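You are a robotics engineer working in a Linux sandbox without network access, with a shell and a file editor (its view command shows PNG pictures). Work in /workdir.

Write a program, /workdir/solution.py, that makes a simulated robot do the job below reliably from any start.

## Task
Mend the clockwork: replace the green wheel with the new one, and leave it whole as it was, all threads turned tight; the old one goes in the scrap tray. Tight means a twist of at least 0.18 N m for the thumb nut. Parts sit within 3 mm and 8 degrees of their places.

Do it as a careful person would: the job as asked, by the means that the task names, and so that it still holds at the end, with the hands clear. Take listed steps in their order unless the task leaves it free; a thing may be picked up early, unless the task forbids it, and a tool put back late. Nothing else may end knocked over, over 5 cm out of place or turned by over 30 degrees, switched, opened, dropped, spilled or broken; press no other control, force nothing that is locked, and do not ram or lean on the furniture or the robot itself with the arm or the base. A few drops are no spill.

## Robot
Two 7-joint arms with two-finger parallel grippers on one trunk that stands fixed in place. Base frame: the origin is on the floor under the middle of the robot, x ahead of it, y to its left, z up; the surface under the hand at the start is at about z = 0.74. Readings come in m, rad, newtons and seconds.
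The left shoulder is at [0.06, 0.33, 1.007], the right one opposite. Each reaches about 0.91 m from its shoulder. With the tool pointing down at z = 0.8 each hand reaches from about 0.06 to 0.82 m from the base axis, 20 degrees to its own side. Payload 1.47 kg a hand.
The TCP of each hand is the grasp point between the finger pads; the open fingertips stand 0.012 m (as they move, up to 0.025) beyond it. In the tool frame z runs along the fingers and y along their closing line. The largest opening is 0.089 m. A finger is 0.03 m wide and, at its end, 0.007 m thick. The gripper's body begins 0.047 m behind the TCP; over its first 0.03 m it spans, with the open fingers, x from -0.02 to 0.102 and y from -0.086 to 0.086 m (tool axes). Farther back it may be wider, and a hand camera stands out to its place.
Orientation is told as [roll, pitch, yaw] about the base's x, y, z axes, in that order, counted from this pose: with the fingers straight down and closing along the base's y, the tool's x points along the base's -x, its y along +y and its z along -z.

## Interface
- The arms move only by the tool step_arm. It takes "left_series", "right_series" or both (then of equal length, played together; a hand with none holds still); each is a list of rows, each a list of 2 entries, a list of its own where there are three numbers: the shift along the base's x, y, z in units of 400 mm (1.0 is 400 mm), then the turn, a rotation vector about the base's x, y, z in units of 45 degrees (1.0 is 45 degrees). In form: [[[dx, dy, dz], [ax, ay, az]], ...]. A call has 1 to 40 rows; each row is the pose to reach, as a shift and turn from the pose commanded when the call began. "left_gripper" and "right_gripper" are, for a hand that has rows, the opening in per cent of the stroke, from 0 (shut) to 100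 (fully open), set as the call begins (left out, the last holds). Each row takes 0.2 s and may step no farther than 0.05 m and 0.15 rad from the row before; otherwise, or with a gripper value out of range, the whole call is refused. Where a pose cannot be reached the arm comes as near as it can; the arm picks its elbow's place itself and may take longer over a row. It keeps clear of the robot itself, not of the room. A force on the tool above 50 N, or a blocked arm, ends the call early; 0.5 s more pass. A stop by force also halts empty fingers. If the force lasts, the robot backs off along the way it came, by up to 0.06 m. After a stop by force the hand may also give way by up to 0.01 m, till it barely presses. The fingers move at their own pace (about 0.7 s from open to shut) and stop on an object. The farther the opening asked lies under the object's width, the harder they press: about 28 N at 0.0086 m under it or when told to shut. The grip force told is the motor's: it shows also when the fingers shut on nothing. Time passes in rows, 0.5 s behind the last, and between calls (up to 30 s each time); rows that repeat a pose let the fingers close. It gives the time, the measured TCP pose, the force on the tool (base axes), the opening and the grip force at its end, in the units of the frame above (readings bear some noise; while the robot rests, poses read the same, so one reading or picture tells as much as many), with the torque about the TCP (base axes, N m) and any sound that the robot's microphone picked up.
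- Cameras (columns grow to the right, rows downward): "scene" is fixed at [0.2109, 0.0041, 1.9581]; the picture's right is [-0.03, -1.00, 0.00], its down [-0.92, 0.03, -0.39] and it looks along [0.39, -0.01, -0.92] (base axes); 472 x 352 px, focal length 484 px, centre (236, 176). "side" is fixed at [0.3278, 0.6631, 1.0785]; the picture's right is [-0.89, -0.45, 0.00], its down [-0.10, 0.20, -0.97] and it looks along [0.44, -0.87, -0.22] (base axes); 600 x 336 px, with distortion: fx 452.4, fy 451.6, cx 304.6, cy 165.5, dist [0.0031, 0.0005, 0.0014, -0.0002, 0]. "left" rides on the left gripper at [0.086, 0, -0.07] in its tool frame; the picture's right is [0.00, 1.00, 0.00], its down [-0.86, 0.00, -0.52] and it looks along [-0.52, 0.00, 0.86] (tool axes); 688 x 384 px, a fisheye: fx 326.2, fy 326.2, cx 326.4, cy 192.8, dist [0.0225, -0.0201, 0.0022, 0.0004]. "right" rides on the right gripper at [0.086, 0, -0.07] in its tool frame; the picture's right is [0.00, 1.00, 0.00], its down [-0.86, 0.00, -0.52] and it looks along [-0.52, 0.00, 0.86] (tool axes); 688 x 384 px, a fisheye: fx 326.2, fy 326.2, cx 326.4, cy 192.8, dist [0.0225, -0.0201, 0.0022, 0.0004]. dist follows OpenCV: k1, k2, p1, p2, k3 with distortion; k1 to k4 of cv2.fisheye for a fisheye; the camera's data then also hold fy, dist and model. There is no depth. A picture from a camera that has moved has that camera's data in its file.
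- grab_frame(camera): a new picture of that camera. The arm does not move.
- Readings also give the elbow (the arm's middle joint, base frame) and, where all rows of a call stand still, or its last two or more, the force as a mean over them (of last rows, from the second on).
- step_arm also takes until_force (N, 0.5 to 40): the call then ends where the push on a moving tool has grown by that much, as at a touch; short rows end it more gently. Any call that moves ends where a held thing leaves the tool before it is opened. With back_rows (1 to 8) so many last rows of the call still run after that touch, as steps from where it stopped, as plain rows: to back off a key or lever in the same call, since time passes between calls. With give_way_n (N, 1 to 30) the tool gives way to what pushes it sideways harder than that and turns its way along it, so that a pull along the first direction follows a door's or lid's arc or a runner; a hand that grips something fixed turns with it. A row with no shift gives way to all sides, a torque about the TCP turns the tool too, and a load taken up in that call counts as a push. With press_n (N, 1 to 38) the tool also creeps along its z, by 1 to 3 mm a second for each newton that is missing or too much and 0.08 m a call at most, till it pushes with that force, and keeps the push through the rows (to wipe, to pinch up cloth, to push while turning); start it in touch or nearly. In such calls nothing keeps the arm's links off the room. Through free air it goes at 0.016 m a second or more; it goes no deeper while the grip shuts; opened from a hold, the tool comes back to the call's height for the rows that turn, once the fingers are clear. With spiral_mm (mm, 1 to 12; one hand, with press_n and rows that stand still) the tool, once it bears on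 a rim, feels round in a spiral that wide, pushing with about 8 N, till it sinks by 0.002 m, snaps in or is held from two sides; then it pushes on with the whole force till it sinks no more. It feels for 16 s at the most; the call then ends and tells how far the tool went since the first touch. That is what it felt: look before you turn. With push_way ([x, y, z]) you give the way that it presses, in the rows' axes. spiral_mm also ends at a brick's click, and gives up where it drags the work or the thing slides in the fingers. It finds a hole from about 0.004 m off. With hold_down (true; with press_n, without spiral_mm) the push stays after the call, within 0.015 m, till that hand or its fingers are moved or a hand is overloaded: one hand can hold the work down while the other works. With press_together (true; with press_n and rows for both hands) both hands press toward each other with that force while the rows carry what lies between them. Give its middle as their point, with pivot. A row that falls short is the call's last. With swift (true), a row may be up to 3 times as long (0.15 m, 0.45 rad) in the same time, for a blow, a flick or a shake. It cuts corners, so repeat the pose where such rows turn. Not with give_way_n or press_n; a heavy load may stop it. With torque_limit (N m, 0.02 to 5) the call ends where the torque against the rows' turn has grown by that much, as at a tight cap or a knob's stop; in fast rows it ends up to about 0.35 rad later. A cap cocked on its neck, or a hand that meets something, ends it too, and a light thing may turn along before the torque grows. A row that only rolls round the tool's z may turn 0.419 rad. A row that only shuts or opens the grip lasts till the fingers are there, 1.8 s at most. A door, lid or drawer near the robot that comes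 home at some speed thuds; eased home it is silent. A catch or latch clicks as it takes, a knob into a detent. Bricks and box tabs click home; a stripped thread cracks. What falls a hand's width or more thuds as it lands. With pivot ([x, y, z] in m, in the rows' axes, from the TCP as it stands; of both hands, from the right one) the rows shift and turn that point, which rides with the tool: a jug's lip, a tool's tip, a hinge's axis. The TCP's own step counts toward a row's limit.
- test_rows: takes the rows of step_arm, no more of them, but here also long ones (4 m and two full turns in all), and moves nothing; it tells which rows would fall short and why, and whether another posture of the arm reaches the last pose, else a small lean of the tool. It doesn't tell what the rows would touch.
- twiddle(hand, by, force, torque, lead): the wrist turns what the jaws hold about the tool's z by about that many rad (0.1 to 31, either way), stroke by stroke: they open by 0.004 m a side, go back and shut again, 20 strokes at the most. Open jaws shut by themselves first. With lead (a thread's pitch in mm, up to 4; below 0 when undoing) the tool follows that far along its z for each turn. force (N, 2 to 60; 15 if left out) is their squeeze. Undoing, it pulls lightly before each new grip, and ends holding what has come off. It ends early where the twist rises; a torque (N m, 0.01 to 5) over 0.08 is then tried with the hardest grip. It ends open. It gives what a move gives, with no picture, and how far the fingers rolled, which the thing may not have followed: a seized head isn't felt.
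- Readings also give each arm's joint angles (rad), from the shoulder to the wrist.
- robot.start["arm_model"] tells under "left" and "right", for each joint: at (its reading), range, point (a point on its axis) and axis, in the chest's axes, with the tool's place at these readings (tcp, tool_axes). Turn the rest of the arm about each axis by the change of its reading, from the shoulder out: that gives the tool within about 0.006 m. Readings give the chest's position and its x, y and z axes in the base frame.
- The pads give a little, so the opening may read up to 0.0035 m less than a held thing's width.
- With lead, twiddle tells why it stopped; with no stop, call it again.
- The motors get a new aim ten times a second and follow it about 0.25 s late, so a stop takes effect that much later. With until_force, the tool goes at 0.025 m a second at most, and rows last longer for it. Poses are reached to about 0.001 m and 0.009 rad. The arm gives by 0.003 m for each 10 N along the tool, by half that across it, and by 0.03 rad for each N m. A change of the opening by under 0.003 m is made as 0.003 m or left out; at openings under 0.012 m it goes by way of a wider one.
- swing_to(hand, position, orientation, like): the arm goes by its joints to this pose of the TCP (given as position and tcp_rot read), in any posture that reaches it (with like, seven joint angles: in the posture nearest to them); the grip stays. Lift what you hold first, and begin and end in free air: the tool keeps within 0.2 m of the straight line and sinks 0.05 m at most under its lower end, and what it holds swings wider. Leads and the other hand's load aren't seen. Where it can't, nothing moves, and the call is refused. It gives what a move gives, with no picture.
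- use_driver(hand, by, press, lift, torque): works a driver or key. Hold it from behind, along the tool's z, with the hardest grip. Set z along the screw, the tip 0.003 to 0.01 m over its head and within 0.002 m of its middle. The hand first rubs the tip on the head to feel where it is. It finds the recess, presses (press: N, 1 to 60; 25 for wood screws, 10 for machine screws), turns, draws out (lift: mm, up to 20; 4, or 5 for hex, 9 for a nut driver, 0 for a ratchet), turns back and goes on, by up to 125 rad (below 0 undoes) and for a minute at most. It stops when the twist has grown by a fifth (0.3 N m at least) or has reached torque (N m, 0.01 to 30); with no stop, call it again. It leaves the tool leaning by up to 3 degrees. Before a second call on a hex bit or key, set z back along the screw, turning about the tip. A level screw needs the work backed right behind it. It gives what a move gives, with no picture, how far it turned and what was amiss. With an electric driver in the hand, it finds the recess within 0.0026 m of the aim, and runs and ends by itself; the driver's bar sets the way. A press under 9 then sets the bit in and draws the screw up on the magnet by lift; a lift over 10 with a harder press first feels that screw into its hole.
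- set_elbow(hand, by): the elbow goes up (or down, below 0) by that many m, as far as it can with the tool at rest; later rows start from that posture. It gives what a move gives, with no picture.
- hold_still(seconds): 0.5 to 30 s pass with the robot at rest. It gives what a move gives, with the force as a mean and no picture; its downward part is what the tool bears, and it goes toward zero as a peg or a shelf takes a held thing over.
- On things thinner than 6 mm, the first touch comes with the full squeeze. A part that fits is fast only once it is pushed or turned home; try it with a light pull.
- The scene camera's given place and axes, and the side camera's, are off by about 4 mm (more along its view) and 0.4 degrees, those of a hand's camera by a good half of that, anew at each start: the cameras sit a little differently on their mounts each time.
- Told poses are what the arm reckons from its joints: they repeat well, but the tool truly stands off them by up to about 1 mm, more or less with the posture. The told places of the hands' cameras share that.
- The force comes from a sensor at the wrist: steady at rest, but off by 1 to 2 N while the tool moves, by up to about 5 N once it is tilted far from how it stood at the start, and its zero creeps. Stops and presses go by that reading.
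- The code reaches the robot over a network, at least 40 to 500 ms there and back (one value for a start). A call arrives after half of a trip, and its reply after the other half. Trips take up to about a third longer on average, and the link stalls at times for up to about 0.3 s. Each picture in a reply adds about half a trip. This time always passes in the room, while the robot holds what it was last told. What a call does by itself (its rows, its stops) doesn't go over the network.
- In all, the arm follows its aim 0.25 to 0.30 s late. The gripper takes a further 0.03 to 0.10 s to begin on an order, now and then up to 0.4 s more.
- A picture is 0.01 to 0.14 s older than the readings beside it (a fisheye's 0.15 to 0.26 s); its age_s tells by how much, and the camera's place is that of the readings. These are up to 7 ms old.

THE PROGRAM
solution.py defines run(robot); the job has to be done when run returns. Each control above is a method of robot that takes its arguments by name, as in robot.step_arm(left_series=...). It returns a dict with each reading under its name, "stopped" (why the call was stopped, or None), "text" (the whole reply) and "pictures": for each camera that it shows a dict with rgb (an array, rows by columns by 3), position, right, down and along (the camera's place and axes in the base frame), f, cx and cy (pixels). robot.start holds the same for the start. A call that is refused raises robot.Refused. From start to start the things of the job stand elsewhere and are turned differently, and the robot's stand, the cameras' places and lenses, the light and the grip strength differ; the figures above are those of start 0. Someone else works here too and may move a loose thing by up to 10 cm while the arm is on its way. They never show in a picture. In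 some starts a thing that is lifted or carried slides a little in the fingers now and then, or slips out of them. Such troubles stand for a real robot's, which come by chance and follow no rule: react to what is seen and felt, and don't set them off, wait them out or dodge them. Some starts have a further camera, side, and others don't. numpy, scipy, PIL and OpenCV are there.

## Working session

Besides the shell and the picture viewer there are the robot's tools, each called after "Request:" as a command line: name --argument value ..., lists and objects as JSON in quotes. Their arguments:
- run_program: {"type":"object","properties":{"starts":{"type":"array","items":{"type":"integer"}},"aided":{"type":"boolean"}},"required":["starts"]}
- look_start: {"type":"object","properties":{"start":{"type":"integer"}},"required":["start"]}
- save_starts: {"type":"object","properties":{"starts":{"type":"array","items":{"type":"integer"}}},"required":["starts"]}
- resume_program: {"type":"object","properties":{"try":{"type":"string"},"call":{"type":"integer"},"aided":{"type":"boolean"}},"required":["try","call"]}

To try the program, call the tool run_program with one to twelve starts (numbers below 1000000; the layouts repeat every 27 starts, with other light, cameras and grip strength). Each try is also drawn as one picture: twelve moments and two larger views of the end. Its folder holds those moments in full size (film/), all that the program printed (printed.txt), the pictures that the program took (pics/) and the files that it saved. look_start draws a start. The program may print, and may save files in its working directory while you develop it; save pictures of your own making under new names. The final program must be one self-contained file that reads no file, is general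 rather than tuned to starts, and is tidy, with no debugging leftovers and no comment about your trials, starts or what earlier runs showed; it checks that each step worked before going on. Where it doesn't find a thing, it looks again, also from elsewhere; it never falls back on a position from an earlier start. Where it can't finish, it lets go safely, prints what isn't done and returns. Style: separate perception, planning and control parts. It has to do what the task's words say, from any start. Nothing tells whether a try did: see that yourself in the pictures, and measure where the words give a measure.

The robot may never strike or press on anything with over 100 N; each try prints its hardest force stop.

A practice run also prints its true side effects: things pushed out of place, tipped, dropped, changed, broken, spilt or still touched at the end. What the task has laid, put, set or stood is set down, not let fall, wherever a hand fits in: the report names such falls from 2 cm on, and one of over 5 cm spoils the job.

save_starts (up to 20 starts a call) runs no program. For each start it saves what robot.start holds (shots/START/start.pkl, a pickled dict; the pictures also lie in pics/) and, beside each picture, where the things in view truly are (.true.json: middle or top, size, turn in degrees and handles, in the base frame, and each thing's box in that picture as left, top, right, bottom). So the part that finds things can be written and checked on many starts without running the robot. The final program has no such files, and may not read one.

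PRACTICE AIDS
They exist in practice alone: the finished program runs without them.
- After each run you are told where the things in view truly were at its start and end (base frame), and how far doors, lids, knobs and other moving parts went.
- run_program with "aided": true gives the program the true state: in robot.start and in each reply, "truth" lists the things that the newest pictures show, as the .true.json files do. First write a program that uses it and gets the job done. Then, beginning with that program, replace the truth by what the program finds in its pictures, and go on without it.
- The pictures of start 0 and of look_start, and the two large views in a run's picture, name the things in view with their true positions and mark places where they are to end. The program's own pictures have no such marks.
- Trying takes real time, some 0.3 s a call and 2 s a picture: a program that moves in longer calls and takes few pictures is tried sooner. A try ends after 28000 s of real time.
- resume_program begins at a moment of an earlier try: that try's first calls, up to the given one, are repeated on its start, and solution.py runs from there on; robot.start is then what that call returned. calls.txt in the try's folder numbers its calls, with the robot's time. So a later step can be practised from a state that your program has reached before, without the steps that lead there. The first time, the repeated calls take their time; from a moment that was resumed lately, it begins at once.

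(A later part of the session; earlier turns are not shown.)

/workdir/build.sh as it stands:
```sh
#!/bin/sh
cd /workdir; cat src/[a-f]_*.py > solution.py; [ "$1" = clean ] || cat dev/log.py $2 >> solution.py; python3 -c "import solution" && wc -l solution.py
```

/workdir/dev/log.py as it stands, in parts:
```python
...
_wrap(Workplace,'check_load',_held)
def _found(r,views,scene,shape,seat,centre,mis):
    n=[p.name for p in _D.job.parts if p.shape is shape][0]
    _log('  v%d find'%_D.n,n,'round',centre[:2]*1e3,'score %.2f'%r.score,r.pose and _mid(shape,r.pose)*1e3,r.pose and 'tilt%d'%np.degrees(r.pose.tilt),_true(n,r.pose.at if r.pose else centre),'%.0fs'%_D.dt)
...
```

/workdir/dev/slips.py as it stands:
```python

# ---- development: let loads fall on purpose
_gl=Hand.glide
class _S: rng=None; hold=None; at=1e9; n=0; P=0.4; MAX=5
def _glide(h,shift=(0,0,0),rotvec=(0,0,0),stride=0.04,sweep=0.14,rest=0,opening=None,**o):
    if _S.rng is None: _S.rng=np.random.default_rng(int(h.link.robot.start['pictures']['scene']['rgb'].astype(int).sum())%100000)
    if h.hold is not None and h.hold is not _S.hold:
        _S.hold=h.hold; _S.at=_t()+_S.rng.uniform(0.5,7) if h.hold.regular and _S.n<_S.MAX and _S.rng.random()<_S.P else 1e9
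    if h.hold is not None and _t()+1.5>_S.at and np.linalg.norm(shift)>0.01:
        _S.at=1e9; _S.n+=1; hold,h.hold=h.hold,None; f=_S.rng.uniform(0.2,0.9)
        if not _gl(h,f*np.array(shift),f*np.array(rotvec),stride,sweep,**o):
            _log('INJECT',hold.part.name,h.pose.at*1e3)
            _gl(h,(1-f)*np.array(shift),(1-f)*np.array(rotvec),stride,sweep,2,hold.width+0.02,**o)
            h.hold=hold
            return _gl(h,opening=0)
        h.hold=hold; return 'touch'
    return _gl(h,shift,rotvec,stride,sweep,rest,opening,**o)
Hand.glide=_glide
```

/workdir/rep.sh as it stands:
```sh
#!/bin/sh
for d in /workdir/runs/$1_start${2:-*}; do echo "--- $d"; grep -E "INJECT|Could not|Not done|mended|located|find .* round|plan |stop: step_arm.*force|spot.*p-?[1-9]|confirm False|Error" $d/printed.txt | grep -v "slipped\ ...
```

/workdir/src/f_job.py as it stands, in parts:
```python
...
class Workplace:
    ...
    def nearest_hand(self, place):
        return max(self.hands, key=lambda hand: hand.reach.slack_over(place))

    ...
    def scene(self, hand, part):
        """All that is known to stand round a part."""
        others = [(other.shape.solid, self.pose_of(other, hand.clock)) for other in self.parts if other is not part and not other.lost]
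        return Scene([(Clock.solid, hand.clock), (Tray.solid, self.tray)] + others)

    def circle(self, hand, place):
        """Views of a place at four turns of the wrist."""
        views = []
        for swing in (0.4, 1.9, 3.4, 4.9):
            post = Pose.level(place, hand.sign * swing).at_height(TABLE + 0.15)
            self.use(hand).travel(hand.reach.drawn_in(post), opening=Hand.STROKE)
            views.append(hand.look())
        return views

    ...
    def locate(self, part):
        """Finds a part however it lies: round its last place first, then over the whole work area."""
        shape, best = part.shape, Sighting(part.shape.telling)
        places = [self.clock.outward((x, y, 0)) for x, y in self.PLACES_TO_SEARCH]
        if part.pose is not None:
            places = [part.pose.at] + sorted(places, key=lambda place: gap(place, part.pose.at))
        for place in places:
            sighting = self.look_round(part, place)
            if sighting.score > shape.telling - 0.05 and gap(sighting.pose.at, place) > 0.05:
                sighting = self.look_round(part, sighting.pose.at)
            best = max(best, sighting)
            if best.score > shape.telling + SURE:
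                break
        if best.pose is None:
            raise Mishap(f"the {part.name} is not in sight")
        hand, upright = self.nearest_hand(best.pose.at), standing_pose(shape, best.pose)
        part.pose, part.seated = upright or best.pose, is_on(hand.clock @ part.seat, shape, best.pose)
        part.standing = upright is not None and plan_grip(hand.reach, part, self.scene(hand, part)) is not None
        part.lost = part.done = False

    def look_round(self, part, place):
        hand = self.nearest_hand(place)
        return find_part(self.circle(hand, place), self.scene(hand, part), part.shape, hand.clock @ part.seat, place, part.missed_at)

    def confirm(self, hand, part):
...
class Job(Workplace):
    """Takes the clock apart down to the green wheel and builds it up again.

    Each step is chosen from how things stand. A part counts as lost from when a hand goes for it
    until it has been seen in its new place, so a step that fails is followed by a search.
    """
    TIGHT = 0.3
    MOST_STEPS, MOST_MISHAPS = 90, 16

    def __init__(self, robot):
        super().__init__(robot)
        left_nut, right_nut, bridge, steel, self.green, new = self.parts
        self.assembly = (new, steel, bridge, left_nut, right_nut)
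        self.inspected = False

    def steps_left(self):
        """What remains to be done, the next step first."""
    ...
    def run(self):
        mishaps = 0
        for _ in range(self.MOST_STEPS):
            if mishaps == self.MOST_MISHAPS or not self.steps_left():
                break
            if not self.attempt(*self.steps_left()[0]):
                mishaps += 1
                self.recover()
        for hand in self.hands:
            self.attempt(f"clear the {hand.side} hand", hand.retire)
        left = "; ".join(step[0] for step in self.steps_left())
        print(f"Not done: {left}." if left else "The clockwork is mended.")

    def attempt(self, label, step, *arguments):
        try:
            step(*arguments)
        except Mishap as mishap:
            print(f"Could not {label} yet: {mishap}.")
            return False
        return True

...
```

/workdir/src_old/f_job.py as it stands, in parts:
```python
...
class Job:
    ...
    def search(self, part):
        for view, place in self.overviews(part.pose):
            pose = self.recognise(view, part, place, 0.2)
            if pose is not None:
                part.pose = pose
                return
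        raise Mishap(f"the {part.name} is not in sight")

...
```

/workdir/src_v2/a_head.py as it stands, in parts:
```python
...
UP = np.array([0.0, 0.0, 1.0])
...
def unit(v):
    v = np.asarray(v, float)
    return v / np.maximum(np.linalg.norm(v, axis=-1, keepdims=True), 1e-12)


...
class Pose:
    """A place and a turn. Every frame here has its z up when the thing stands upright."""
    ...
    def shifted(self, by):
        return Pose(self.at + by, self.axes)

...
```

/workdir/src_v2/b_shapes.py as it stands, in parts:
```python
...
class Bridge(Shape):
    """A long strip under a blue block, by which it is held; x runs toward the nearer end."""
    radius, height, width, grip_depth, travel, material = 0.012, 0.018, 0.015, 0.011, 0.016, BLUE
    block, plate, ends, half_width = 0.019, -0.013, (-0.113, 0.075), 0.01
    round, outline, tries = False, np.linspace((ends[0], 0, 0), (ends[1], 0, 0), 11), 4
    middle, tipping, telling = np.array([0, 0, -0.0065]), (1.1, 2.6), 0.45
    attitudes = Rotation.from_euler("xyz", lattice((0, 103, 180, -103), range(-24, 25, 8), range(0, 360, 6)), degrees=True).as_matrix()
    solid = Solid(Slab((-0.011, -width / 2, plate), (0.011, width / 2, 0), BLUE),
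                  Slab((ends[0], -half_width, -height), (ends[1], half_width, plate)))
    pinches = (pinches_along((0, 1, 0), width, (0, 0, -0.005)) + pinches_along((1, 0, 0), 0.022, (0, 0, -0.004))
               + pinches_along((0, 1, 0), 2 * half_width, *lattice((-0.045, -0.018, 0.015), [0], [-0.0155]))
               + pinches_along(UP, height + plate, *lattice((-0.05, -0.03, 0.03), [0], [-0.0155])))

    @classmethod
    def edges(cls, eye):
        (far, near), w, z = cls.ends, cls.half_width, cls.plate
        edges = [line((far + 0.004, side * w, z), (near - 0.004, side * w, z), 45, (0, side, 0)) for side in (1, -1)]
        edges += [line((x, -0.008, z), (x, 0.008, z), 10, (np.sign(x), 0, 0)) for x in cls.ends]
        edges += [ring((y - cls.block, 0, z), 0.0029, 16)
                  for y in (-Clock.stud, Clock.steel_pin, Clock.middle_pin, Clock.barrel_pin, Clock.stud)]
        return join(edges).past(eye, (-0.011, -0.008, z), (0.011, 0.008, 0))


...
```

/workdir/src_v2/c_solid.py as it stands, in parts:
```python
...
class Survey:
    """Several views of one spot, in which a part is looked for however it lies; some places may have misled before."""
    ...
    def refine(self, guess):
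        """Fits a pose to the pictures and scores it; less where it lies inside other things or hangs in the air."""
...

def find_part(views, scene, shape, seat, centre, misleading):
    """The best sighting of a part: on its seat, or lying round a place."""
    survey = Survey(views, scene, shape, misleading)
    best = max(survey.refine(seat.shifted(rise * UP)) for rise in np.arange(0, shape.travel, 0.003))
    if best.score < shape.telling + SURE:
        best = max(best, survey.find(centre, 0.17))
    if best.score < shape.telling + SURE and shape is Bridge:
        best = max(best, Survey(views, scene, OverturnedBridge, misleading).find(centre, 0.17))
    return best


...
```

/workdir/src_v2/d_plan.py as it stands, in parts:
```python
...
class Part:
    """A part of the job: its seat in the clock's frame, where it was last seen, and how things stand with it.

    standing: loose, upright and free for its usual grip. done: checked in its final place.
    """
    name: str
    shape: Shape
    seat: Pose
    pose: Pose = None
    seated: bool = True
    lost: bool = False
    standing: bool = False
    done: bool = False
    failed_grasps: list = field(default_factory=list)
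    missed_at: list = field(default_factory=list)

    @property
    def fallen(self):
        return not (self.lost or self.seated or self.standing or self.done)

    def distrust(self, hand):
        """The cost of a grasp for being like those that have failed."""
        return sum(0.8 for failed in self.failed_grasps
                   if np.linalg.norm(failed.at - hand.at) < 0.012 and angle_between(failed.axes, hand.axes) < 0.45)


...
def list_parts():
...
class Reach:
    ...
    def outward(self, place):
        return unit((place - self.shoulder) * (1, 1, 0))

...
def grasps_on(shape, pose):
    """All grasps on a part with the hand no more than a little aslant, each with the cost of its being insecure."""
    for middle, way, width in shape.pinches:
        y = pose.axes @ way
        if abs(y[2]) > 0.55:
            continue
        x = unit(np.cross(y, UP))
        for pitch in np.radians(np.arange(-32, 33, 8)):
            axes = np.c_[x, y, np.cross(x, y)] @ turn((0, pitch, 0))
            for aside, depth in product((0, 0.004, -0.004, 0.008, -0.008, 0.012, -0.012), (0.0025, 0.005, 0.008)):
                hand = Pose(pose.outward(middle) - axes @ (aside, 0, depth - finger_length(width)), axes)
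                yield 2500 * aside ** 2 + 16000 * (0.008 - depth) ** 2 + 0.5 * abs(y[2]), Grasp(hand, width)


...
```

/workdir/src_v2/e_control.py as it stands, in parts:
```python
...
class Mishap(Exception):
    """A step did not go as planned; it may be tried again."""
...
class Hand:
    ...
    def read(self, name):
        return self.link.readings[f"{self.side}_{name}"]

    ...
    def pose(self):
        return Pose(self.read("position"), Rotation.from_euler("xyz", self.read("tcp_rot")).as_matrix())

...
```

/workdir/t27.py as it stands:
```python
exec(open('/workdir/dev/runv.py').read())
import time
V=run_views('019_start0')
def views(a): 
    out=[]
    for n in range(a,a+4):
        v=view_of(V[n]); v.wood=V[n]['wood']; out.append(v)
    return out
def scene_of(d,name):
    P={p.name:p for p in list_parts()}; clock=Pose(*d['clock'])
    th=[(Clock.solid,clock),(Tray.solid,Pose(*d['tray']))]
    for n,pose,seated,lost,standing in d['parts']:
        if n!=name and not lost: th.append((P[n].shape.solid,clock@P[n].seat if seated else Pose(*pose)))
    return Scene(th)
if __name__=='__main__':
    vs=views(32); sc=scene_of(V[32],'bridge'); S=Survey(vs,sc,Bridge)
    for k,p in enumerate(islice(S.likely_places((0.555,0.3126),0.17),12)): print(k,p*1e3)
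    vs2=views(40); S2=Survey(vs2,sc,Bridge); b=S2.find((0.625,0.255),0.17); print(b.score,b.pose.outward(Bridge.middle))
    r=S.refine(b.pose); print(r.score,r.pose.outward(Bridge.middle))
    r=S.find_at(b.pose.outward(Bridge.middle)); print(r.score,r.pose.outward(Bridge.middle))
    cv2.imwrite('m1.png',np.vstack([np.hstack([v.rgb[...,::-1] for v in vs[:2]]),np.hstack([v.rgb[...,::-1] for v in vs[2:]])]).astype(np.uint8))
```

```bash
cd /workdir && python3 - <<'E'
import re
def sub(f,a,b):
    s=open(f).read(); assert s.count(a)==1,(f,a,s.count(a)); open(f,'w').write(s.replace(a,b))
sub('src/b_shapes.py',"np.linspace((ends[0], 0, 0), (ends[1], 0, 0), 11), 4","np.linspace((ends[0], 0, 0), (ends[1], 0, 0), 11), 24")
sub('src/c_solid.py','''def find_part(views, scene, shape, seat, centre, misleading):
    """The best sighting of a part: on its seat, or lying round a place."""
    survey = Survey(views, scene, shape, misleading)
    best = max(survey.refine(seat.shifted(rise * UP)) for rise in np.arange(0, shape.travel, 0.003))
''','''def find_part(views, scene, shape, seat, centre, misleading, hints=()):
    """The best sighting of a part: on its seat, in a pose that other views hinted at, or lying round a place."""
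    survey = Survey(views, scene, shape, misleading)
    best = max(map(survey.refine, [*hints, *(seat.shifted(rise * UP) for rise in np.arange(0, shape.travel, 0.003))]))
''')
sub('src/d_plan.py','''    missed_at: list = field(default_factory=list)
''','''    missed_at: list = field(default_factory=list)
    vain_searches: int = 0
''')
sub('src/d_plan.py','''        x = unit(np.cross(y, UP))
''','''        x, lopsided = unit(np.cross(y, UP)), 0.5 * abs(y[2]) + 12 * np.linalg.norm(middle - shape.middle)
''')
sub('src/d_plan.py',"16000 * (0.008 - depth) ** 2 + 0.5 * abs(y[2]), Grasp","16000 * (0.008 - depth) ** 2 + lopsided, Grasp")
sub('src/f_job.py','''    def circle(self, hand, place):
        """Views of a place at four turns of the wrist."""
        views = []
        for swing in (0.4, 1.9, 3.4, 4.9):
''','''    def circle(self, hand, place, first_swing=0.4):
        """Views of a place at four turns of the wrist."""
        views = []
        for swing in first_swing + 1.5 * np.arange(4):
''')
sub('src/f_job.py',"sighting = self.look_round(part, sighting.pose.at)","sighting = self.look_round(part, sighting.pose.at, [sighting.pose])")
sub('src/f_job.py','''        if best.pose is None:
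            raise Mishap(f"the {part.name} is not in sight")
''','''        if best.pose is None:
            part.vain_searches += 1
            raise Mishap(f"the {part.name} is not in sight")
''')
sub('src/f_job.py','''        part.lost = part.done = False

    def look_round(self, part, place):
        hand = self.nearest_hand(place)
        return find_part(self.circle(hand, place), self.scene(hand, part), part.shape, hand.clock @ part.seat, place, part.missed_at)
''','''        part.lost, part.done, part.vain_searches = False, False, 0

    def look_round(self, part, place, hints=()):
        hand = self.nearest_hand(place)
        views = self.circle(hand, place, 0.4 + 0.3 * part.vain_searches)
        return find_part(views, self.scene(hand, part), part.shape, hand.clock @ part.seat, place, part.missed_at, hints)
''')
sub('src/f_job.py',"MOST_STEPS, MOST_MISHAPS = 90, 16","MOST_STEPS, MOST_MISHAPS, MOST_SEARCHES = 90, 16, 3")
sub('src/f_job.py','''            if mishaps == self.MOST_MISHAPS or not self.steps_left():
''','''            hopeless = mishaps == self.MOST_MISHAPS or any(part.vain_searches == self.MOST_SEARCHES for part in self.parts)
            if hopeless or not self.steps_left():
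''')
sub('dev/log.py',"def _found(r,views,scene,shape,seat,centre,mis):","def _found(r,views,scene,shape,seat,centre,mis,hints=()):")
E
cat > t28.py <<'E'
exec(open('t27.py').read().split("if __name__")[0])
vs=views(32); sc=scene_of(V[32],'bridge'); t0=time.time()
seat=Pose(*V[32]['clock'])@list_parts()[2].seat
r=find_part(vs,sc,Bridge,seat,np.array((0.555,0.3126,0.8)),[]); print(r.score,r.pose.outward(Bridge.middle)*1e3,time.time()-t0)
vs=views(44); t0=time.time()
r=find_part(vs,sc,Bridge,seat,np.array((0.555,0.3126,0.8)),[],[r.pose]); print(r.score,r.pose.outward(Bridge.middle)*1e3,time.time()-t0)
E
python3 t28.py; cat t26.py; grep -h SOUND runs/01[6-9]*/printed.txt | awk '{$1="";$2="";print}' | sort | uniq -c
```

```text
0.6204432819877187 [555.03 313.   752.17] 32.534095764160156
0.6020052720379749 [554.84 312.89 752.38] 0.70674729347229
exec(open('/workdir/dev/cases.py').read())
R={r[0]:Pose(r[1],r[2]) for r in pickle.load(open('poses.pkl','rb'))}
def lean(h): return 'p%d r%d'%(np.degrees(np.arctan2(h.axes[2,0],h.axes[2,2])),np.degrees(np.arcsin(h.axes[2,1])))
def work(i):
    if i==99:
        c,sh,vs,scene=setup(47); sh=Bridge; p=Survey(vs,scene,OverturnedBridge).find(c['clock'].outward((-0.1,0.05,0)),0.17).pose; name='bridge'
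    else:
        c,sh,vs,scene=setup(i); S=Survey(vs,scene,sh); p=S.find_at(R[i].outward(sh.middle)).pose; name=c['name']
    V=run_views(c['run']); clutter=Clutter(view_of(V[min(n for n in V if V[n]['at'][2]>0.98)]),c['clock'].outward((-0.14,0,0)))
    part=Part(name,sh,None,p); reach=max(REACH,key=lambda r:r.slack_over(p.at)); t0=time.time()
    out='%d %s %s t%d'%(i,name[:5],np.round(c['clock'].inward(centre_of(sh,p))*1e3).astype(int),np.degrees(p.tilt))
    st=standing_pose(sh,p)
    if st is not None:
        part.pose=st; g=plan_grip(reach,part,scene); out+=' standing %s'%(g and '%.2f'%g.yaw)
        if g is not None: return out
    plans=[(*plan_rescue(r,part,scene),r) for r in REACH]
    cost,g,r=min(plans,key=lambda p:p[0]+0.3*(p[2] is not reach))
    if g is None: return out+' NONE %.0fs'%(time.time()-t0)
    held=g.hand.inverse()@p; t1=time.time()
    goal=plan_parking(Hold(part,g.width,held,held,False),g.hand,c['clock'],[r],clutter,scene)
    return out+' %s cost %.2f w%.0f rm%.0f pick %s sw%.1f mid %s clr %.1f| place %s sw%.1f after %d at %s strain %.2f low %.1f %.0f+%.0fs'%('near' if r is reach else 'FAR',cost,g.width*1e3,g.room*1e3,lean(g.hand),(r.sign*g.hand.yaw)%(2*np.pi),np.round((held.outward(sh.middle)+finger_length(g.width)*UP)*1e3).astype(int),1e3*g.clearance(scene,g.hand.axes[:,2]),lean(goal),(r.sign*goal.yaw)%(2*np.pi),np.degrees((goal@held).tilt),np.round(c['clock'].inward(centre_of(sh,goal@held))*1e3).astype(int)[:2],r.strain(goal),1e3*((goal@held).outward(sh.solid.creases.at)[:,2].min()-TABLE),t1-t0,time.time()-t1)
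with Pool(2) as P:
    for s in P.imap(work,[int(a) for a in sys.argv[1:]] or sorted([i for i in R if i not in (52,53)],key=lambda i:C[i]['name'].replace('left','right'))+[99]): print(s,flush=True)
     25   SOUND {'heard': 'thud'}
```

```bash
cd /workdir && ./build.sh dev dev/slips.py
```

```text
1902 solution.py
```

Request:
run_program --starts '[0,5,10,11,12,13,14,20]' --aided true

```text
start 0: the program ran to its end; ended at 2719 s after 1308 calls; force stops 0; side effects: none; picture: runs/020_start0/film.png
truly, at the start (base frame, m): spring barrel middle [0.655, 0.093, 0.786], turned -90.0 degrees; new wheel middle [0.556, 0.083, 0.76], turned -66.0 degrees; steel wheel middle [0.655, 0.021, 0.786], turned -90.0 degrees; clock bridge middle [0.655, 0.055, 0.817], turned -90.0 degrees; thumb nut middle [0.655, 0.136, 0.82], turned -90.0 degrees; thumb nut middle [0.655, -0.026, 0.82], turned -90.0 degrees; green wheel middle [0.655, 0.055, 0.786], turned -90.0 degrees; scrap tray inside top [0.71, -0.17, 0.744], turned -90.0 degrees; wheel stand middle [0.67, 0.265, 0.756], turned -90.0 degrees; clock frame middle [0.685, 0.055, 0.782], turned -90.0 degrees; yellow plug middle [0.519, 0.472, 0.747], turned -180.0 degrees; scrap tray middle [0.71, -0.17, 0.751], turned -90.0 degrees; blue plug middle [0.574, 0.467, 0.747], turned -180.0 degrees; green plug middle [0.469, 0.517, 0.747], turned -180.0 degrees
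truly, at the end (base frame, m): spring barrel middle [0.655, 0.093, 0.786], turned -90.0 degrees; new wheel middle [0.654, 0.055, 0.786], turned -56.0 degrees; steel wheel middle [0.655, 0.021, 0.786], turned -132.0 degrees; clock bridge middle [0.655, 0.055, 0.817], turned -90.0 degrees; thumb nut middle [0.655, 0.136, 0.82], turned 21.0 degrees; thumb nut middle [0.655, -0.026, 0.82], turned 95.0 degrees; green wheel middle [0.709, -0.172, 0.764], turned -24.0 degrees; scrap tray inside top [0.71, -0.17, 0.744], turned -90.0 degrees; yellow plug middle [0.519, 0.472, 0.747], turned -180.0 degrees; blue plug middle [0.574, 0.467, 0.747], turned -180.0 degrees; red plug middle [0.624, 0.527, 0.747], turned -180.0 degrees; wheel stand middle [0.67, 0.265, 0.756], turned -90.0 degrees
                                                                                                                                                                                                                                                                                                                                                                                                                                                                                                                                                                                                                                                                                                                                                                                                                                                                                                                                                                                                                                                                                                                                                                                                                                                                                                                                                                                                                                                                                                                                                                                                                                                                   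                                                                                                                                                                                                                                                                                                                                                                                                                                                                                                                                                                                                                                                                                                                                                                                                                                                                                                                               .

start 5: the program ran to its end; ended at 1473 s after 694 calls; force stops 0; side effects: none; picture: runs/020_start5/film.png
truly, at the start (base frame, m): spring barrel middle [0.655, 0.093, 0.786], turned -90.0 degrees; new wheel middle [0.609, 0.212, 0.772], turned 90.0 degrees; steel wheel middle [0.655, 0.021, 0.786], turned -90.0 degrees; clock bridge middle [0.655, 0.055, 0.817], turned -90.0 degrees; thumb nut middle [0.655, 0.136, 0.82], turned -90.0 degrees; thumb nut middle [0.655, -0.026, 0.82], turned -90.0 degrees; green wheel middle [0.655, 0.055, 0.786], turned -90.0 degrees; scrap tray inside top [0.71, -0.17, 0.744], turned -90.0 degrees; wheel stand middle [0.638, 0.252, 0.756], turned -69.0 degrees; blue plug middle [0.574, 0.467, 0.747], turned 180.0 degrees; yellow plug middle [0.519, 0.472, 0.747], turned 180.0 degrees; red plug middle [0.624, 0.527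, 0.747], turned 180.0 degrees; green plug middle [0.469, 0.517, 0.747], turned 180.0 degrees; clock frame middle [0.685, 0.055, 0.782], turned -90.0 degrees; scrap tray middle [0.71, -0.17, 0.751], turned -90.0 degrees
truly, at the end (base frame, m): spring barrel middle [0.655, 0.093, 0.786], turned -90.0 degrees; new wheel middle [0.655, 0.055, 0.786], turned 90.0 degrees; steel wheel middle [0.655, 0.021, 0.786], turned -90.0 degrees; clock bridge middle [0.655, 0.054, 0.817], turned -90.0 degrees; thumb nut middle [0.655, 0.136, 0.82], turned 65.0 degrees; thumb nut middle [0.655, -0.026, 0.82], turned 167.0 degrees; green wheel middle [0.71, -0.173, 0.764], turned -115.0 degrees; scrap tray inside top [0.71, -0.17, 0.744], turned -90.0 degrees; green plug middle [0.469, 0.517, 0.747], turned 180.0 degrees; yellow plug middle [0.519, 0.472, 0.747], turned 180.0 degrees; blue plug middle [0.574, 0.467, 0.747], turned 180.0 degrees; wheel stand middle [0.638, 0.252, 0.756], turned -69.0 degrees; red plug middle [0.624, 0.527, 0.747], turned 180.0 degrees
                                                                                                                                                                                                                                                                                                                                                                                                                                                                                                                                                                                                                                                                                                                                                                                                                                                                                                                                                                                                                                                                                                                                                                                                                                                                                                                                                                           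                                                                                                                                                                                                                                                                                                                                                                                                                                                                                                                                                                                                                                                                                                                                                                                                                                                                                                                                                                                                                                                                                                                                                                                                                       .

start 10: the program ran to its end; ended at 1453 s after 825 calls; force stops 0; side effects: none; picture: runs/020_start10/film.png
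truly, at the start (base frame, m): spring barrel middle [0.655, 0.093, 0.786], turned -90.0 degrees; new wheel middle [0.53, 0.266, 0.76], turned -63.0 degrees; steel wheel middle [0.655, 0.021, 0.786], turned -90.0 degrees; clock bridge middle [0.655, 0.055, 0.817], turned -90.0 degrees; thumb nut middle [0.655, 0.136, 0.82], turned -90.0 degrees; thumb nut middle [0.655, -0.026, 0.82], turned -90.0 degrees; green wheel middle [0.655, 0.055, 0.786], turned -90.0 degrees; scrap tray inside top [0.71, -0.17, 0.744], turned -90.0 degrees; wheel stand middle [0.606, 0.262, 0.756], turned -127.0 degrees; clock frame middle [0.685, 0.055, 0.782], turned -90.0 degrees; yellow plug middle [0.519, 0.472, 0.747], turned 180.0 degrees; blue plug middle [0.574, 0.467, 0.747], turned 180.0 degrees; green plug middle [0.469, 0.517, 0.747], turned 180.0 degrees
truly, at the end (base frame, m): spring barrel middle [0.655, 0.093, 0.786], turned -90.0 degrees; new wheel middle [0.655, 0.055, 0.786], turned -76.0 degrees; steel wheel middle [0.655, 0.021, 0.786], turned -82.0 degrees; clock bridge middle [0.655, 0.054, 0.817], turned -90.0 degrees; thumb nut middle [0.655, 0.136, 0.82], turned 72.0 degrees; thumb nut middle [0.655, -0.026, 0.82], turned 70.0 degrees; green wheel middle [0.709, -0.173, 0.764], turned -91.0 degrees; scrap tray inside top [0.71, -0.17, 0.744], turned -90.0 degrees; green plug middle [0.469, 0.517, 0.747], turned 180.0 degrees; yellow plug middle [0.519, 0.472, 0.747], turned 180.0 degrees; blue plug middle [0.574, 0.467, 0.747], turned 180.0 degrees; wheel stand middle [0.606, 0.262, 0.756], turned -127.0 degrees; red plug middle [0.624, 0.527, 0.747], turned 180.0 degrees
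                                                                                                                                                                                                                                                                                                                                                                                                                                                                                                                                                                                                                                                                                                                                                                                                                                                                                                                                                                                                                                                                                                                                                                                                                                                                                                                                                                                                                                                                                                                                                                                                                                                                                                                                                                                                                                                                                                                                                                                                                                                                                                                                                                                                                                                                                                                                                                                                                                                                                                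                                                                                                  .

start 11: the program ran to its end; ended at 1340 s after 743 calls; force stops 0; side effects: none; picture: runs/020_start11/film.png
truly, at the start (base frame, m): spring barrel middle [0.605, 0.093, 0.786], turned -90.0 degrees; new wheel middle [0.502, 0.131, 0.76], turned 134.0 degrees; steel wheel middle [0.605, 0.021, 0.786], turned -90.0 degrees; clock bridge middle [0.605, 0.055, 0.817], turned -90.0 degrees; thumb nut middle [0.605, 0.136, 0.82], turned -90.0 degrees; thumb nut middle [0.605, -0.026, 0.82], turned -90.0 degrees; green wheel middle [0.605, 0.055, 0.786], turned -90.0 degrees; scrap tray inside top [0.66, -0.17, 0.744], turned -90.0 degrees; wheel stand middle [0.62, 0.265, 0.756], turned -90.0 degrees; clock frame middle [0.635, 0.055, 0.782], turned -90.0 degrees; yellow plug middle [0.469, 0.472, 0.747], turned 180.0 degrees; blue plug middle [0.524, 0.467, 0.747], turned 180.0 degrees; green plug middle [0.419, 0.517, 0.747], turned 180.0 degrees; scrap tray middle [0.66, -0.17, 0.751], turned -90.0 degrees
truly, at the end (base frame, m): spring barrel middle [0.605, 0.093, 0.786], turned -90.0 degrees; new wheel middle [0.605, 0.055, 0.786], turned 133.0 degrees; steel wheel middle [0.605, 0.021, 0.786], turned -85.0 degrees; clock bridge middle [0.605, 0.054, 0.817], turned -90.0 degrees; thumb nut middle [0.605, 0.136, 0.82], turned -5.0 degrees; thumb nut middle [0.605, -0.026, 0.82], turned 45.0 degrees; green wheel middle [0.66, -0.173, 0.764], turned -91.0 degrees; scrap tray inside top [0.66, -0.17, 0.744], turned -90.0 degrees; yellow plug middle [0.469, 0.472, 0.747], turned 180.0 degrees; green plug middle [0.419, 0.517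, 0.747], turned 180.0 degrees; blue plug middle [0.524, 0.467, 0.747], turned 180.0 degrees; red plug middle [0.574, 0.527, 0.747], turned 180.0 degrees; wheel stand middle [0.62, 0.265, 0.756], turned -90.0 degrees; scrap tray middle [0.66, -0.17, 0.751], turned -90.0 degrees
                                                                                                                                                                                                                                                                                                                                                                                                                                                                                                                                                                                                                                                                                                                                                                                                                                                                                                                                                                                                                                                                                                                                                                                                                                                                                                                                                                                                                                                                                                                                                                                                                                                                                                                                                                                                                                                                                                                                                                                                                                                                                                                                                                                                         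                                                                                                                                                                                                                                                                                                                                                                                         .

start 12: the program ran to its end; ended at 1573 s after 877 calls; force stops 0; side effects: none; picture: runs/020_start12/film.png
truly, at the start (base frame, m): spring barrel middle [0.655, 0.043, 0.786], turned -90.0 degrees; new wheel middle [0.549, 0.175, 0.76], turned 49.0 degrees; steel wheel middle [0.655, -0.029, 0.786], turned -90.0 degrees; clock bridge middle [0.655, 0.005, 0.817], turned -90.0 degrees; thumb nut middle [0.655, 0.086, 0.82], turned -90.0 degrees; thumb nut middle [0.655, -0.076, 0.82], turned -90.0 degrees; green wheel middle [0.655, 0.005, 0.786], turned -90.0 degrees; scrap tray inside top [0.71, -0.22, 0.744], turned -90.0 degrees; wheel stand middle [0.649, 0.184, 0.756], turned -82.0 degrees; yellow plug middle [0.519, 0.422, 0.747], turned 180.0 degrees; clock frame middle [0.685, 0.005, 0.782], turned -90.0 degrees; blue plug middle [0.574, 0.417, 0.747], turned 180.0 degrees; green plug middle [0.469, 0.467, 0.747], turned 180.0 degrees; scrap tray middle [0.71, -0.22, 0.751], turned -90.0 degrees
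truly, at the end (base frame, m): spring barrel middle [0.655, 0.043, 0.786], turned -90.0 degrees; new wheel middle [0.655, 0.005, 0.786], turned 176.0 degrees; steel wheel middle [0.655, -0.029, 0.786], turned -95.0 degrees; clock bridge middle [0.655, 0.004, 0.817], turned -90.0 degrees; thumb nut middle [0.655, 0.086, 0.82], turned -5.0 degrees; thumb nut middle [0.655, -0.076, 0.82], turned 91.0 degrees; green wheel middle [0.711, -0.224, 0.764], turned -91.0 degrees; scrap tray inside top [0.71, -0.22, 0.744], turned -90.0 degrees; green plug middle [0.469, 0.467, 0.747], turned 180.0 degrees; yellow plug middle [0.519, 0.422, 0.747], turned 180.0 degrees; blue plug middle [0.574, 0.417, 0.747], turned 180.0 degrees; red plug middle [0.624, 0.477, 0.747], turned 180.0 degrees; wheel stand middle [0.649, 0.184, 0.756], turned -82.0 degrees
                                                                                                                                                                                                                                                                                                                                                                                                                                                                                                                                                                                                                                                                                                                                                                                                                                                                                                                                                                                                                                                                                                                                                                                                                                                                                                                                                                                                                                                                                                                                                                                                      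                                                                                                                                                                                                                                                                                                                                                                                                                                                                                                                                                                                                                                                                                                                                                                                                                                                                                                                                                                                            .

start 13: the program ran to its end; ended at 2180 s after 1042 calls; force stops 0; side effects: none; picture: runs/020_start13/film.png
truly, at the start (base frame, m): spring barrel middle [0.655, 0.043, 0.786], turned -90.0 degrees; new wheel middle [0.711, 0.235, 0.76], turned 48.0 degrees; steel wheel middle [0.655, -0.029, 0.786], turned -90.0 degrees; clock bridge middle [0.655, 0.005, 0.817], turned -90.0 degrees; thumb nut middle [0.655, 0.086, 0.82], turned -90.0 degrees; thumb nut middle [0.655, -0.076, 0.82], turned -90.0 degrees; green wheel middle [0.655, 0.005, 0.786], turned -90.0 degrees; scrap tray inside top [0.71, -0.22, 0.744], turned -90.0 degrees; wheel stand middle [0.649, 0.213, 0.756], turned -124.0 degrees; yellow plug middle [0.519, 0.422, 0.747], turned 180.0 degrees; blue plug middle [0.574,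 0.417, 0.747], turned 180.0 degrees; green plug middle [0.469, 0.467, 0.747], turned 180.0 degrees; clock frame middle [0.685, 0.005, 0.782], turned -90.0 degrees; red plug middle [0.624, 0.477, 0.747], turned 180.0 degrees; scrap tray middle [0.71, -0.22, 0.751], turned -90.0 degrees
truly, at the end (base frame, m): spring barrel middle [0.655, 0.043, 0.786], turned -90.0 degrees; new wheel middle [0.655, 0.005, 0.786], turned -25.0 degrees; steel wheel middle [0.655, -0.029, 0.786], turned -167.0 degrees; clock bridge middle [0.655, 0.005, 0.817], turned -90.0 degrees; thumb nut middle [0.655, 0.086, 0.82], turned 99.0 degrees; thumb nut middle [0.655, -0.076, 0.82], turned 101.0 degrees; green wheel middle [0.709, -0.221, 0.764], turned -90.0 degrees; scrap tray inside top [0.71, -0.22, 0.744], turned -90.0 degrees; green plug middle [0.469, 0.467, 0.747], turned 180.0 degrees; yellow plug middle [0.519, 0.422, 0.747], turned 180.0 degrees; blue plug middle [0.574, 0.417, 0.747], turned 180.0 degrees; red plug middle [0.624, 0.477, 0.747], turned 180.0 degrees; wheel stand middle [0.649, 0.213, 0.756], turned -124.0 degrees
                                                                                                                                                                                                                                                                                                                                                                                                                                                                                                                                                                                                                                                                                                                                                                                                                                                                                                                                                                                                                                                                                                                                                                                                                                                                                                    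                                                                                                                                                                                                                                                                                                                                                                                                                                                                                                                                                                                                                                                                                                                                                                                                                                                                                                                                                                                                                                                                                                                                                                                                                                                                                              .

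start 14: the program ran to its end; ended at 1197 s after 696 calls; force stops 0; side effects: none; picture: runs/020_start14/film.png
truly, at the start (base frame, m): spring barrel middle [0.555, 0.093, 0.786], turned -90.0 degrees; new wheel middle [0.612, 0.31, 0.76], turned 46.0 degrees; steel wheel middle [0.555, 0.021, 0.786], turned -90.0 degrees; clock bridge middle [0.555, 0.055, 0.817], turned -90.0 degrees; thumb nut middle [0.555, 0.136, 0.82], turned -90.0 degrees; thumb nut middle [0.555, -0.026, 0.82], turned -90.0 degrees; green wheel middle [0.555, 0.055, 0.786], turned -90.0 degrees; scrap tray inside top [0.61, -0.17, 0.744], turned -90.0 degrees; wheel stand middle [0.575, 0.246, 0.756], turned -107.0 degrees; clock frame middle [0.585, 0.055, 0.782], turned -90.0 degrees; scrap tray middle [0.61, -0.17, 0.751], turned -90.0 degrees; yellow plug middle [0.419, 0.472, 0.747], turned 180.0 degrees; blue plug middle [0.474, 0.467, 0.747], turned 180.0 degrees
truly, at the end (base frame, m): spring barrel middle [0.555, 0.093, 0.786], turned -90.0 degrees; new wheel middle [0.555, 0.055, 0.786], turned 48.0 degrees; steel wheel middle [0.555, 0.021, 0.786], turned 25.0 degrees; clock bridge middle [0.555, 0.055, 0.817], turned -90.0 degrees; thumb nut middle [0.554, 0.136, 0.82], turned 31.0 degrees; thumb nut middle [0.555, -0.026, 0.82], turned 56.0 degrees; green wheel middle [0.609, -0.174, 0.764], turned -90.0 degrees; scrap tray inside top [0.61, -0.17, 0.744], turned -90.0 degrees; blue plug middle [0.474, 0.467, 0.747], turned 180.0 degrees; red plug middle [0.524, 0.527, 0.747], turned 180.0 degrees; wheel stand middle [0.575, 0.246, 0.756], turned -107.0 degrees; scrap tray middle [0.61, -0.17, 0.751], turned -90.0 degrees
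                                                                                                                                                                                                                                                                                                                                                                                                                                                                                                                                                                                                                                                                                                                                                                                                                                                                                                                                                                                                                                                                                                                                                                                                                                                                                                                                                                                                                                                                                                                                                                                                                                                                                                                                                                                                                                                                                                                                                                                                                                                                                                                                                                                                                                                                                                                                                                                                                                                                                                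                                                                                                  .

start 20: the program ran to its end; ended at 1440 s after 798 calls; force stops 0; side effects: none; picture: runs/020_start20/film.png
truly, at the start (base frame, m): spring barrel middle [0.655, 0.093, 0.786], turned -90.0 degrees; new wheel middle [0.635, 0.34, 0.76], turned -127.0 degrees; steel wheel middle [0.655, 0.021, 0.786], turned -90.0 degrees; clock bridge middle [0.655, 0.055, 0.817], turned -90.0 degrees; thumb nut middle [0.655, 0.136, 0.82], turned -90.0 degrees; thumb nut middle [0.655, -0.026, 0.82], turned -90.0 degrees; green wheel middle [0.655, 0.055, 0.786], turned -90.0 degrees; scrap tray inside top [0.71, -0.17, 0.744], turned -90.0 degrees; scrap tray middle [0.71, -0.17, 0.751], turned -90.0 degrees; clock frame middle [0.685, 0.055, 0.782], turned -90.0 degrees; wheel stand middle [0.67, 0.265, 0.756], turned -90.0 degrees; yellow plug middle [0.519, 0.472, 0.747], turned 180.0 degrees
truly, at the end (base frame, m): spring barrel middle [0.655, 0.093, 0.786], turned -90.0 degrees; new wheel middle [0.655, 0.055, 0.786], turned -127.0 degrees; steel wheel middle [0.655, 0.021, 0.786], turned -89.0 degrees; clock bridge middle [0.655, 0.055, 0.817], turned -90.0 degrees; thumb nut middle [0.655, 0.136, 0.82], turned -127.0 degrees; thumb nut middle [0.655, -0.026, 0.82], turned 85.0 degrees; green wheel middle [0.71, -0.173, 0.764], turned -92.0 degrees; scrap tray inside top [0.71, -0.17, 0.744], turned -90.0 degrees; green plug middle [0.469, 0.517, 0.747], turned 180.0 degrees; yellow plug middle [0.519, 0.472, 0.747], turned 180.0 degrees; blue plug middle [0.574, 0.467, 0.747], turned 180.0 degrees; red plug middle [0.624, 0.527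, 0.747], turned 180.0 degrees; wheel stand middle [0.67, 0.265, 0.756], turned -90.0 degrees
                                                                                                                                                                                                                                                                                                                                                                                                                                                                                                                                                                                                                                                                                                                                                                                                                                                                                                                                                                                                                                                                                                                                                                                                                                                                                                                                                                                                                                                                                                                                                                                                                                                                                                                                                                                                                                                                                                                                                                                                                                                                                                                                                                                                                                                                                                                                                                                                  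                                                                                                                                                                                                .
```

```bash
cd /workdir; for s in 0 5 10 11 12 13 14 20; do ./rep.sh 020 $s | grep -E "^---|INJECT|Could not|Not done|mended|stop:|confirm False|Error" | cut -c1-130; done
```

```text
--- /workdir/runs/020_start0
 357.8 #199 INJECT bridge [555. 312.1 838. ]
 650.5 #350 INJECT green wheel [564.5 -77.3 888.8]
1209.5 #569 INJECT green wheel [ 505. -170.2 868.9]
1264.9 #610 INJECT green wheel [ 709.3 -170.2 862.8]
Could not put the green wheel in the scrap tray yet: the scrap tray is not where it was.
1403.7 #709 INJECT new wheel [589.4 74.7 888.5]
2117.8 #974 v198 confirm False agree 0.18 share 1.00 [0.78 1.33 0.02] T[0.562, -0.078, 0.756] y-73 tilt58
Could not fit the steel wheel yet: the steel wheel is not where it was.
Could not fit the left thumb nut yet: the fingers did not close on the left thumb nut.
The clockwork is mended.
--- /workdir/runs/020_start5
 336.1 #157 INJECT right thumb nut [632.9 -26.7 863.6]
 516.9 #248 INJECT bridge [505.8 298.9 853.9]
 650.2 #315 INJECT green wheel [655. 53.5 877.5]
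 775.5 #381 INJECT green wheel [ 554.9 -124.8 878.7]
 840.1 #416 INJECT green wheel [ 556.4 -124.7 818.7]
The clockwork is mended.
--- /workdir/runs/020_start10
 301.7 #169 INJECT right thumb nut [596.8 -22.7 863.2]
 676.7 #393 INJECT new wheel [656. 56.2 878.1]
 727.9 #428 INJECT steel wheel [655.6 21.3 880.9]
 958.3 #574 INJECT right thumb nut [506.9 -9.5 839. ]
1009.3 #610 INJECT right thumb nut [540.9 -13.4 863.1]
The clockwork is mended.
--- /workdir/runs/020_start11
 285.8 #168 INJECT right thumb nut [518.2 -21.8 863.1]
 709.5 #465 INJECT bridge [ 490.8 -150.8 799.3]
 779.4 #503 INJECT bridge [549.9 -34.2 866.3]
Could not stand the bridge up yet: the right hand did not get to its goal (stopped in row 1 (right hand): the arm was blocked (arm
Could not clear the right hand yet: the right hand did not get to its goal (out of reach).
The clockwork is mended.
--- /workdir/runs/020_start12
 191.7 #111 INJECT left thumb nut [625.7 84.4 863.2]
 570.5 #344 INJECT new wheel [570.4 141.2 888.8]
1002.7 #574 INJECT bridge [486.5 -34.6 843.4]
1145.2 #651 INJECT bridge [481.6 206.6 842. ]
1200.9 #685 INJECT bridge [474.4 209. 832.9]
The clockwork is mended.
--- /workdir/runs/020_start13
 179.5 #106 INJECT left thumb nut [567.2 80.8 864.3]
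 305.8 #181 INJECT right thumb nut [545.6 -70.4 842.9]
 474.6 #302 INJECT new wheel [684.5 125.4 889.1]
Could not fit the steel wheel yet: the fingers did not close on the steel wheel.
1801.7 #804 INJECT steel wheel [655.5 -30.1 883.1]
1885.7 #868 INJECT left thumb nut [563.7 82.2 855.7]
The clockwork is mended.
--- /workdir/runs/020_start14
 198.3 #111 INJECT left thumb nut [522.1 134.9 863.3]
 434.0 #240 INJECT right thumb nut [446.1 -19.9 838.3]
 537.9 #305 INJECT steel wheel [508. 41.3 892.4]
 730.9 #416 INJECT new wheel [612.1 311.4 875.7]
The clockwork is mended.
--- /workdir/runs/020_start20
 190.5 #111 INJECT left thumb nut [604.1 133.7 862.5]
 787.8 #375 INJECT steel wheel [655.8 22.4 864.7]
 883.9 #436 INJECT green wheel [655.7 56.2 881. ]
The clockwork is mended.
```

```bash
cd /workdir && grep -n -B22 -A16 "Could not stand the bridge up" runs/020_start11/printed.txt | cut -c1-330; ls runs/020_start11 | head
```

```text
111-Could not fit the bridge yet: the bridge slipped.
112- 725.1 #473 == find the bridge
113- 736.3 #484   v73 find bridge round [ 491.1 -150.8] score 0.72 [ 485.22 -170.14  749.48] tilt0 T[0.485, -0.169, 0.749] y-104 tilt0 13s
114- 736.3 #484   located bridge standing
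115- 736.3 #484 == fit the bridge
116- 762.9 #490   v74 confirm True agree 0.86 share 1.00 [ 0.56  1.23 -0.13] T[0.485, -0.169, 0.749] y-104 tilt0
117- 774.4 #500   grip left bridge [ 490.7 -150.7  771.4] op 0.0151 gf 28.1 F [0.1, 0.8, 0.3] j 
118- 779.4 #503 INJECT bridge [549.9 -34.2 866.3]
119-Could not fit the bridge yet: the bridge slipped.
120- 797.0 #511 == find the bridge
121- 809.2 #522   v78 find bridge round [606.5  74. ] score 0.68 [510.01 -44.23 748.38] tilt101 T[0.51, -0.045, 0.749] y-88 tilt101 10s
122- 837.8 #535   v82 find bridge round [500.64 -25.47] score 0.77 [510.41 -45.4  749.07] tilt100 T[0.51, -0.045, 0.749] y-88 tilt101 1s
123- 837.8 #535   located bridge fallen
124- 837.8 #535 == stand the bridge up
125- 837.8 #535   plan 1 cost 1.77 w5 room6 p0 r-10 y92 after 50 mid [30.    9.    4.97] 0s
126- 837.8 #535   plan -1 cost 1.76 w5 room6 p0 r10 y-87 after 50 mid [-30.    -9.     4.97] 0s
127- 849.8 #543   v84 confirm True agree 0.97 share 0.87 [-0.18 -0.5  -0.64] T[0.51, -0.045, 0.749] y-88 tilt101
128- 859.0 #548   grip right bridge [513.7 -56.3 769. ] op 0.0048 gf 26.4 F [-1.9, -0.5, 0.9] j [0.843, 0.449, -0.276, 2.155, 0.045, 0.398, -1.047]
129- 866.7 #551   v85 held [-28.66 -15.04 -21.28] d [-1.34  1.94 -0.46] [-28.99  -0.44  11.36] tilt102 q0.87 n106 [511.47 -46.73 843.61] T[0.511, -0.045, 0.845] y-88 tilt101
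130- 866.7 #551   spot [ 433.1  -136.48  768.52] p0 r-40 y107 part tilt 51 clutter 0.022 0s
131- 881.6 #558   feel r to 748.5 got 764.1 True xy err  F [-2.1, 0.5, -1.0] M [0.0, -0.25, -0.15]
132- 887.1 #562    stop: step_arm stopped in row 1 (right hand): the arm was blocked (arm near the robot's body); the commanded pose is now the measured one
133:Could not stand the bridge up yet: the right hand did not get to its goal (stopped in row 1 (right hand): the arm was blocked (arm near the robot's body); the commanded pose is now the measured one).
134- 891.6 #564    stop: step_arm stopped in row 11 (right hand): the arm was blocked (arm near the robot's body); the commanded pose is now the measured one
135- 891.6 #564   feel r to 865.0 got 837.0 True xy err  F [-1.6, 0.2, -0.9] M [0.02, -0.23, -0.09]
136-Could not clear the right hand yet: the right hand did not get to its goal (out of reach).
137- 904.0 #571 == find the bridge
138- 915.0 #582   v89 find bridge round [ 466.17 -156.31] score 0.66 [ 447.1  -144.97  749.34] tilt1 T[0.447, -0.145, 0.749] y107 tilt0 12s
139- 915.0 #582   located bridge standing
140- 915.0 #582 == fit the bridge
141- 940.6 #588   v90 confirm True agree 0.84 share 1.00 [0.89 0.17 0.06] T[0.447, -0.145, 0.749] y107 tilt0
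142- 952.1 #598   grip left bridge [ 452.7 -162.9  771.8] op 0.0151 gf 28.1 F [0.0, 0.7, 0.6] j 
143- 961.3 #604   v91 held [ -0.37  -0.05 -13.85] d [ 0.37  0.05 -0.1 ] [ 0.11  3.49 -3.06] tilt0 q0.78 n117 [605.72  56.   839.66] T[0.605, 0.055, 0.839] y-90 tilt0
144- 961.3 #604   v91 clock [ 0.3   0.38 -0.37] -0.2 q0.99 n128
145- 966.4 #609   feel l to 852.0 got 851.9 False xy err [ 0.36 -0.07] F [0.0, 1.0, -1.0] M [-0.11, 0.01, 0.0]
146- 970.0 #611   feel l to 836.5 got 839.9 True xy err [0.46 0.13] F [-0.4, 1.1, 0.9] M [-0.27, 0.01, 0.06]
147- 977.0 #617   v92 clock [ 0.36  0.03 -0.4 ] 1.4 q0.99 n103
148- 977.0 #617   v92 rise 0.19 q0.82
149- 977.0 #617 == fit the left thumb nut
calls.txt
film
film.png
pics
printed.txt
solution.py
views.pkl
```

```bash
cd /workdir && python3 - <<'E'
def sub(f,a,b):
    s=open(f).read(); assert s.count(a)==1,(f,a,s.count(a)); open(f,'w').write(s.replace(a,b))
sub('src/f_job.py','''        except Mishap as mishap:
            print(f"Could not {label} yet''','''        except (Mishap, ValueError) as mishap:
            print(f"Could not {label} yet''')
E
./build.sh clean; cat > dev/unused.py <<'E'
import ast,collections,re
src=open('/workdir/solution.py').read(); t=ast.parse(src)
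loads=collections.Counter(); defs={}
for n in ast.walk(t):
    if isinstance(n,ast.Name): 
        if isinstance(n.ctx,ast.Load): loads[n.id]+=1
        else: defs.setdefault(n.id,n.lineno)
    elif isinstance(n,ast.Attribute):
        if isinstance(n.ctx,ast.Load): loads[n.attr]+=1
        else: defs.setdefault(n.attr,n.lineno)
    elif isinstance(n,(ast.FunctionDef,ast.ClassDef)): defs.setdefault(n.name,n.lineno)
    elif isinstance(n,(ast.Import,ast.ImportFrom)):
        for a in n.names: defs.setdefault(a.asname or a.name,n.lineno)
print('never read:',[(k,l) for k,l in defs.items() if not loads[k] and not k.startswith('_')])
for f in ast.walk(t):
    if isinstance(f,ast.FunctionDef):
        L={n.id for n in ast.walk(f) if isinstance(n,ast.Name) and isinstance(n.ctx,ast.Load)}
        S={n.id for n in ast.walk(f) if isinstance(n,ast.Name) and not isinstance(n.ctx,ast.Load)}|{a.arg for a in f.args.args}
        u=S-L-{'self','cls','_'}
        if u: print('unused in',f.name,f.lineno,u)
print('long lines',[(i+1,len(l)) for i,l in enumerate(src.split('\n')) if len(l)>140])
print([l for l in src.split('\n') if re.search(r'open\(|pickle|truth|print\(|trial|debug',l)])
E
python3 dev/unused.py
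```

```text
1789 solution.py
never read: [('maximum_filter', 12), ('pixel_size', 451)]
unused in flanks 227 {'eye'}
unused in edges 373 {'eye'}
long lines [(288, 145), (289, 162), (611, 145), (861, 145)]
['        print(f"Not done: {left}." if left else "The clockwork is mended.")', '            print(f"Could not {label} yet: {mishap}.")']
```

```bash
cd /workdir && grep -n "\.count" solution.py; sed -n '284,292p;611p;861p' solution.py; awk 'length>132{print NR": "length}' solution.py | wc -l
```

```text
    dial, dial_radius = (0.0685, 0.0, 0.032), 0.0312
    steel_pin, middle_pin, barrel_pin, stud = -0.034, 0.0, 0.038, 0.081
    bridge_top, pin_top, stud_top, nut_top = 0.073, 0.072, 0.084, 0.088
    solid = Solid(Slab((-0.052, -0.105, 0), (0.112, 0.105, 0.023)), Slab((-0.0449, -0.098, 0.023), (0.1045, 0.098, 0.026)),
                  Drum(0.033, 0.026, 0.032, x=0.0685), Drum(0.019, 0.026, 0.038, x=0.064, y=-0.065), Drum(0.01, 0.038, 0.047, x=0.064, y=-0.065),
                  Drum(0.032, 0.028, 0.032, y=0.038), Drum(0.027, 0.032, 0.039, y=0.038), Drum(0.005, 0.039, 0.064, y=0.038), Drum(0.0065, 0.064, 0.067, y=0.038),
                  *[Drum(0.002, 0.026, 0.072, y=y) for y in (-0.034, 0.0, 0.038)],
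                  *[Drum(0.0025, 0.068, 0.084, y=y) for y in (-0.081, 0.081)],
                  *[Drum(0.006, 0.026, 0.068, y=y) for y in (-0.081, 0.081)])
    outlines = cv2.findContours(cv2.morphologyEx(mask, cv2.MORPH_OPEN, np.ones((3, 3), np.uint8)), cv2.RETR_EXTERNAL, cv2.CHAIN_APPROX_SIMPLE)[0]
    """A part between the pads: its width there, its pose in the hand's frame as gripped and as last seen, and whether this is its usual grip."""
9
```

```bash
cd /workdir && awk 'length>132{print NR": "$0}' solution.py
```

```text
288:                   Drum(0.033, 0.026, 0.032, x=0.0685), Drum(0.019, 0.026, 0.038, x=0.064, y=-0.065), Drum(0.01, 0.038, 0.047, x=0.064, y=-0.065),
289:                   Drum(0.032, 0.028, 0.032, y=0.038), Drum(0.027, 0.032, 0.039, y=0.038), Drum(0.005, 0.039, 0.064, y=0.038), Drum(0.0065, 0.064, 0.067, y=0.038),
383:     attitudes = Rotation.from_euler("xyz", lattice((0, 103, 180, -103), range(-24, 25, 8), range(0, 360, 6)), degrees=True).as_matrix()
611:     outlines = cv2.findContours(cv2.morphologyEx(mask, cv2.MORPH_OPEN, np.ones((3, 3), np.uint8)), cv2.RETR_EXTERNAL, cv2.CHAIN_APPROX_SIMPLE)[0]
861:     """A part between the pads: its width there, its pose in the hand's frame as gripped and as last seen, and whether this is its usual grip."""
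1333:         others = [(other.shape.solid, self.pose_of(other, hand.clock)) for other in self.parts if other is not part and not other.lost]
1479:         steps = [(self.clock_moved, "find the clock", self.locate_clock), (self.tray is None, "find the scrap tray", self.locate_tray)]
1482:         steps += [(green.seated and part.seated, f"take off the {part.name}", self.lay_aside, part) for part in parts if part is not green]
1661:         neighbours = [other for other in self.parts if other is not part and (other.seated or other.standing) and distance(other) < 0.06]
```

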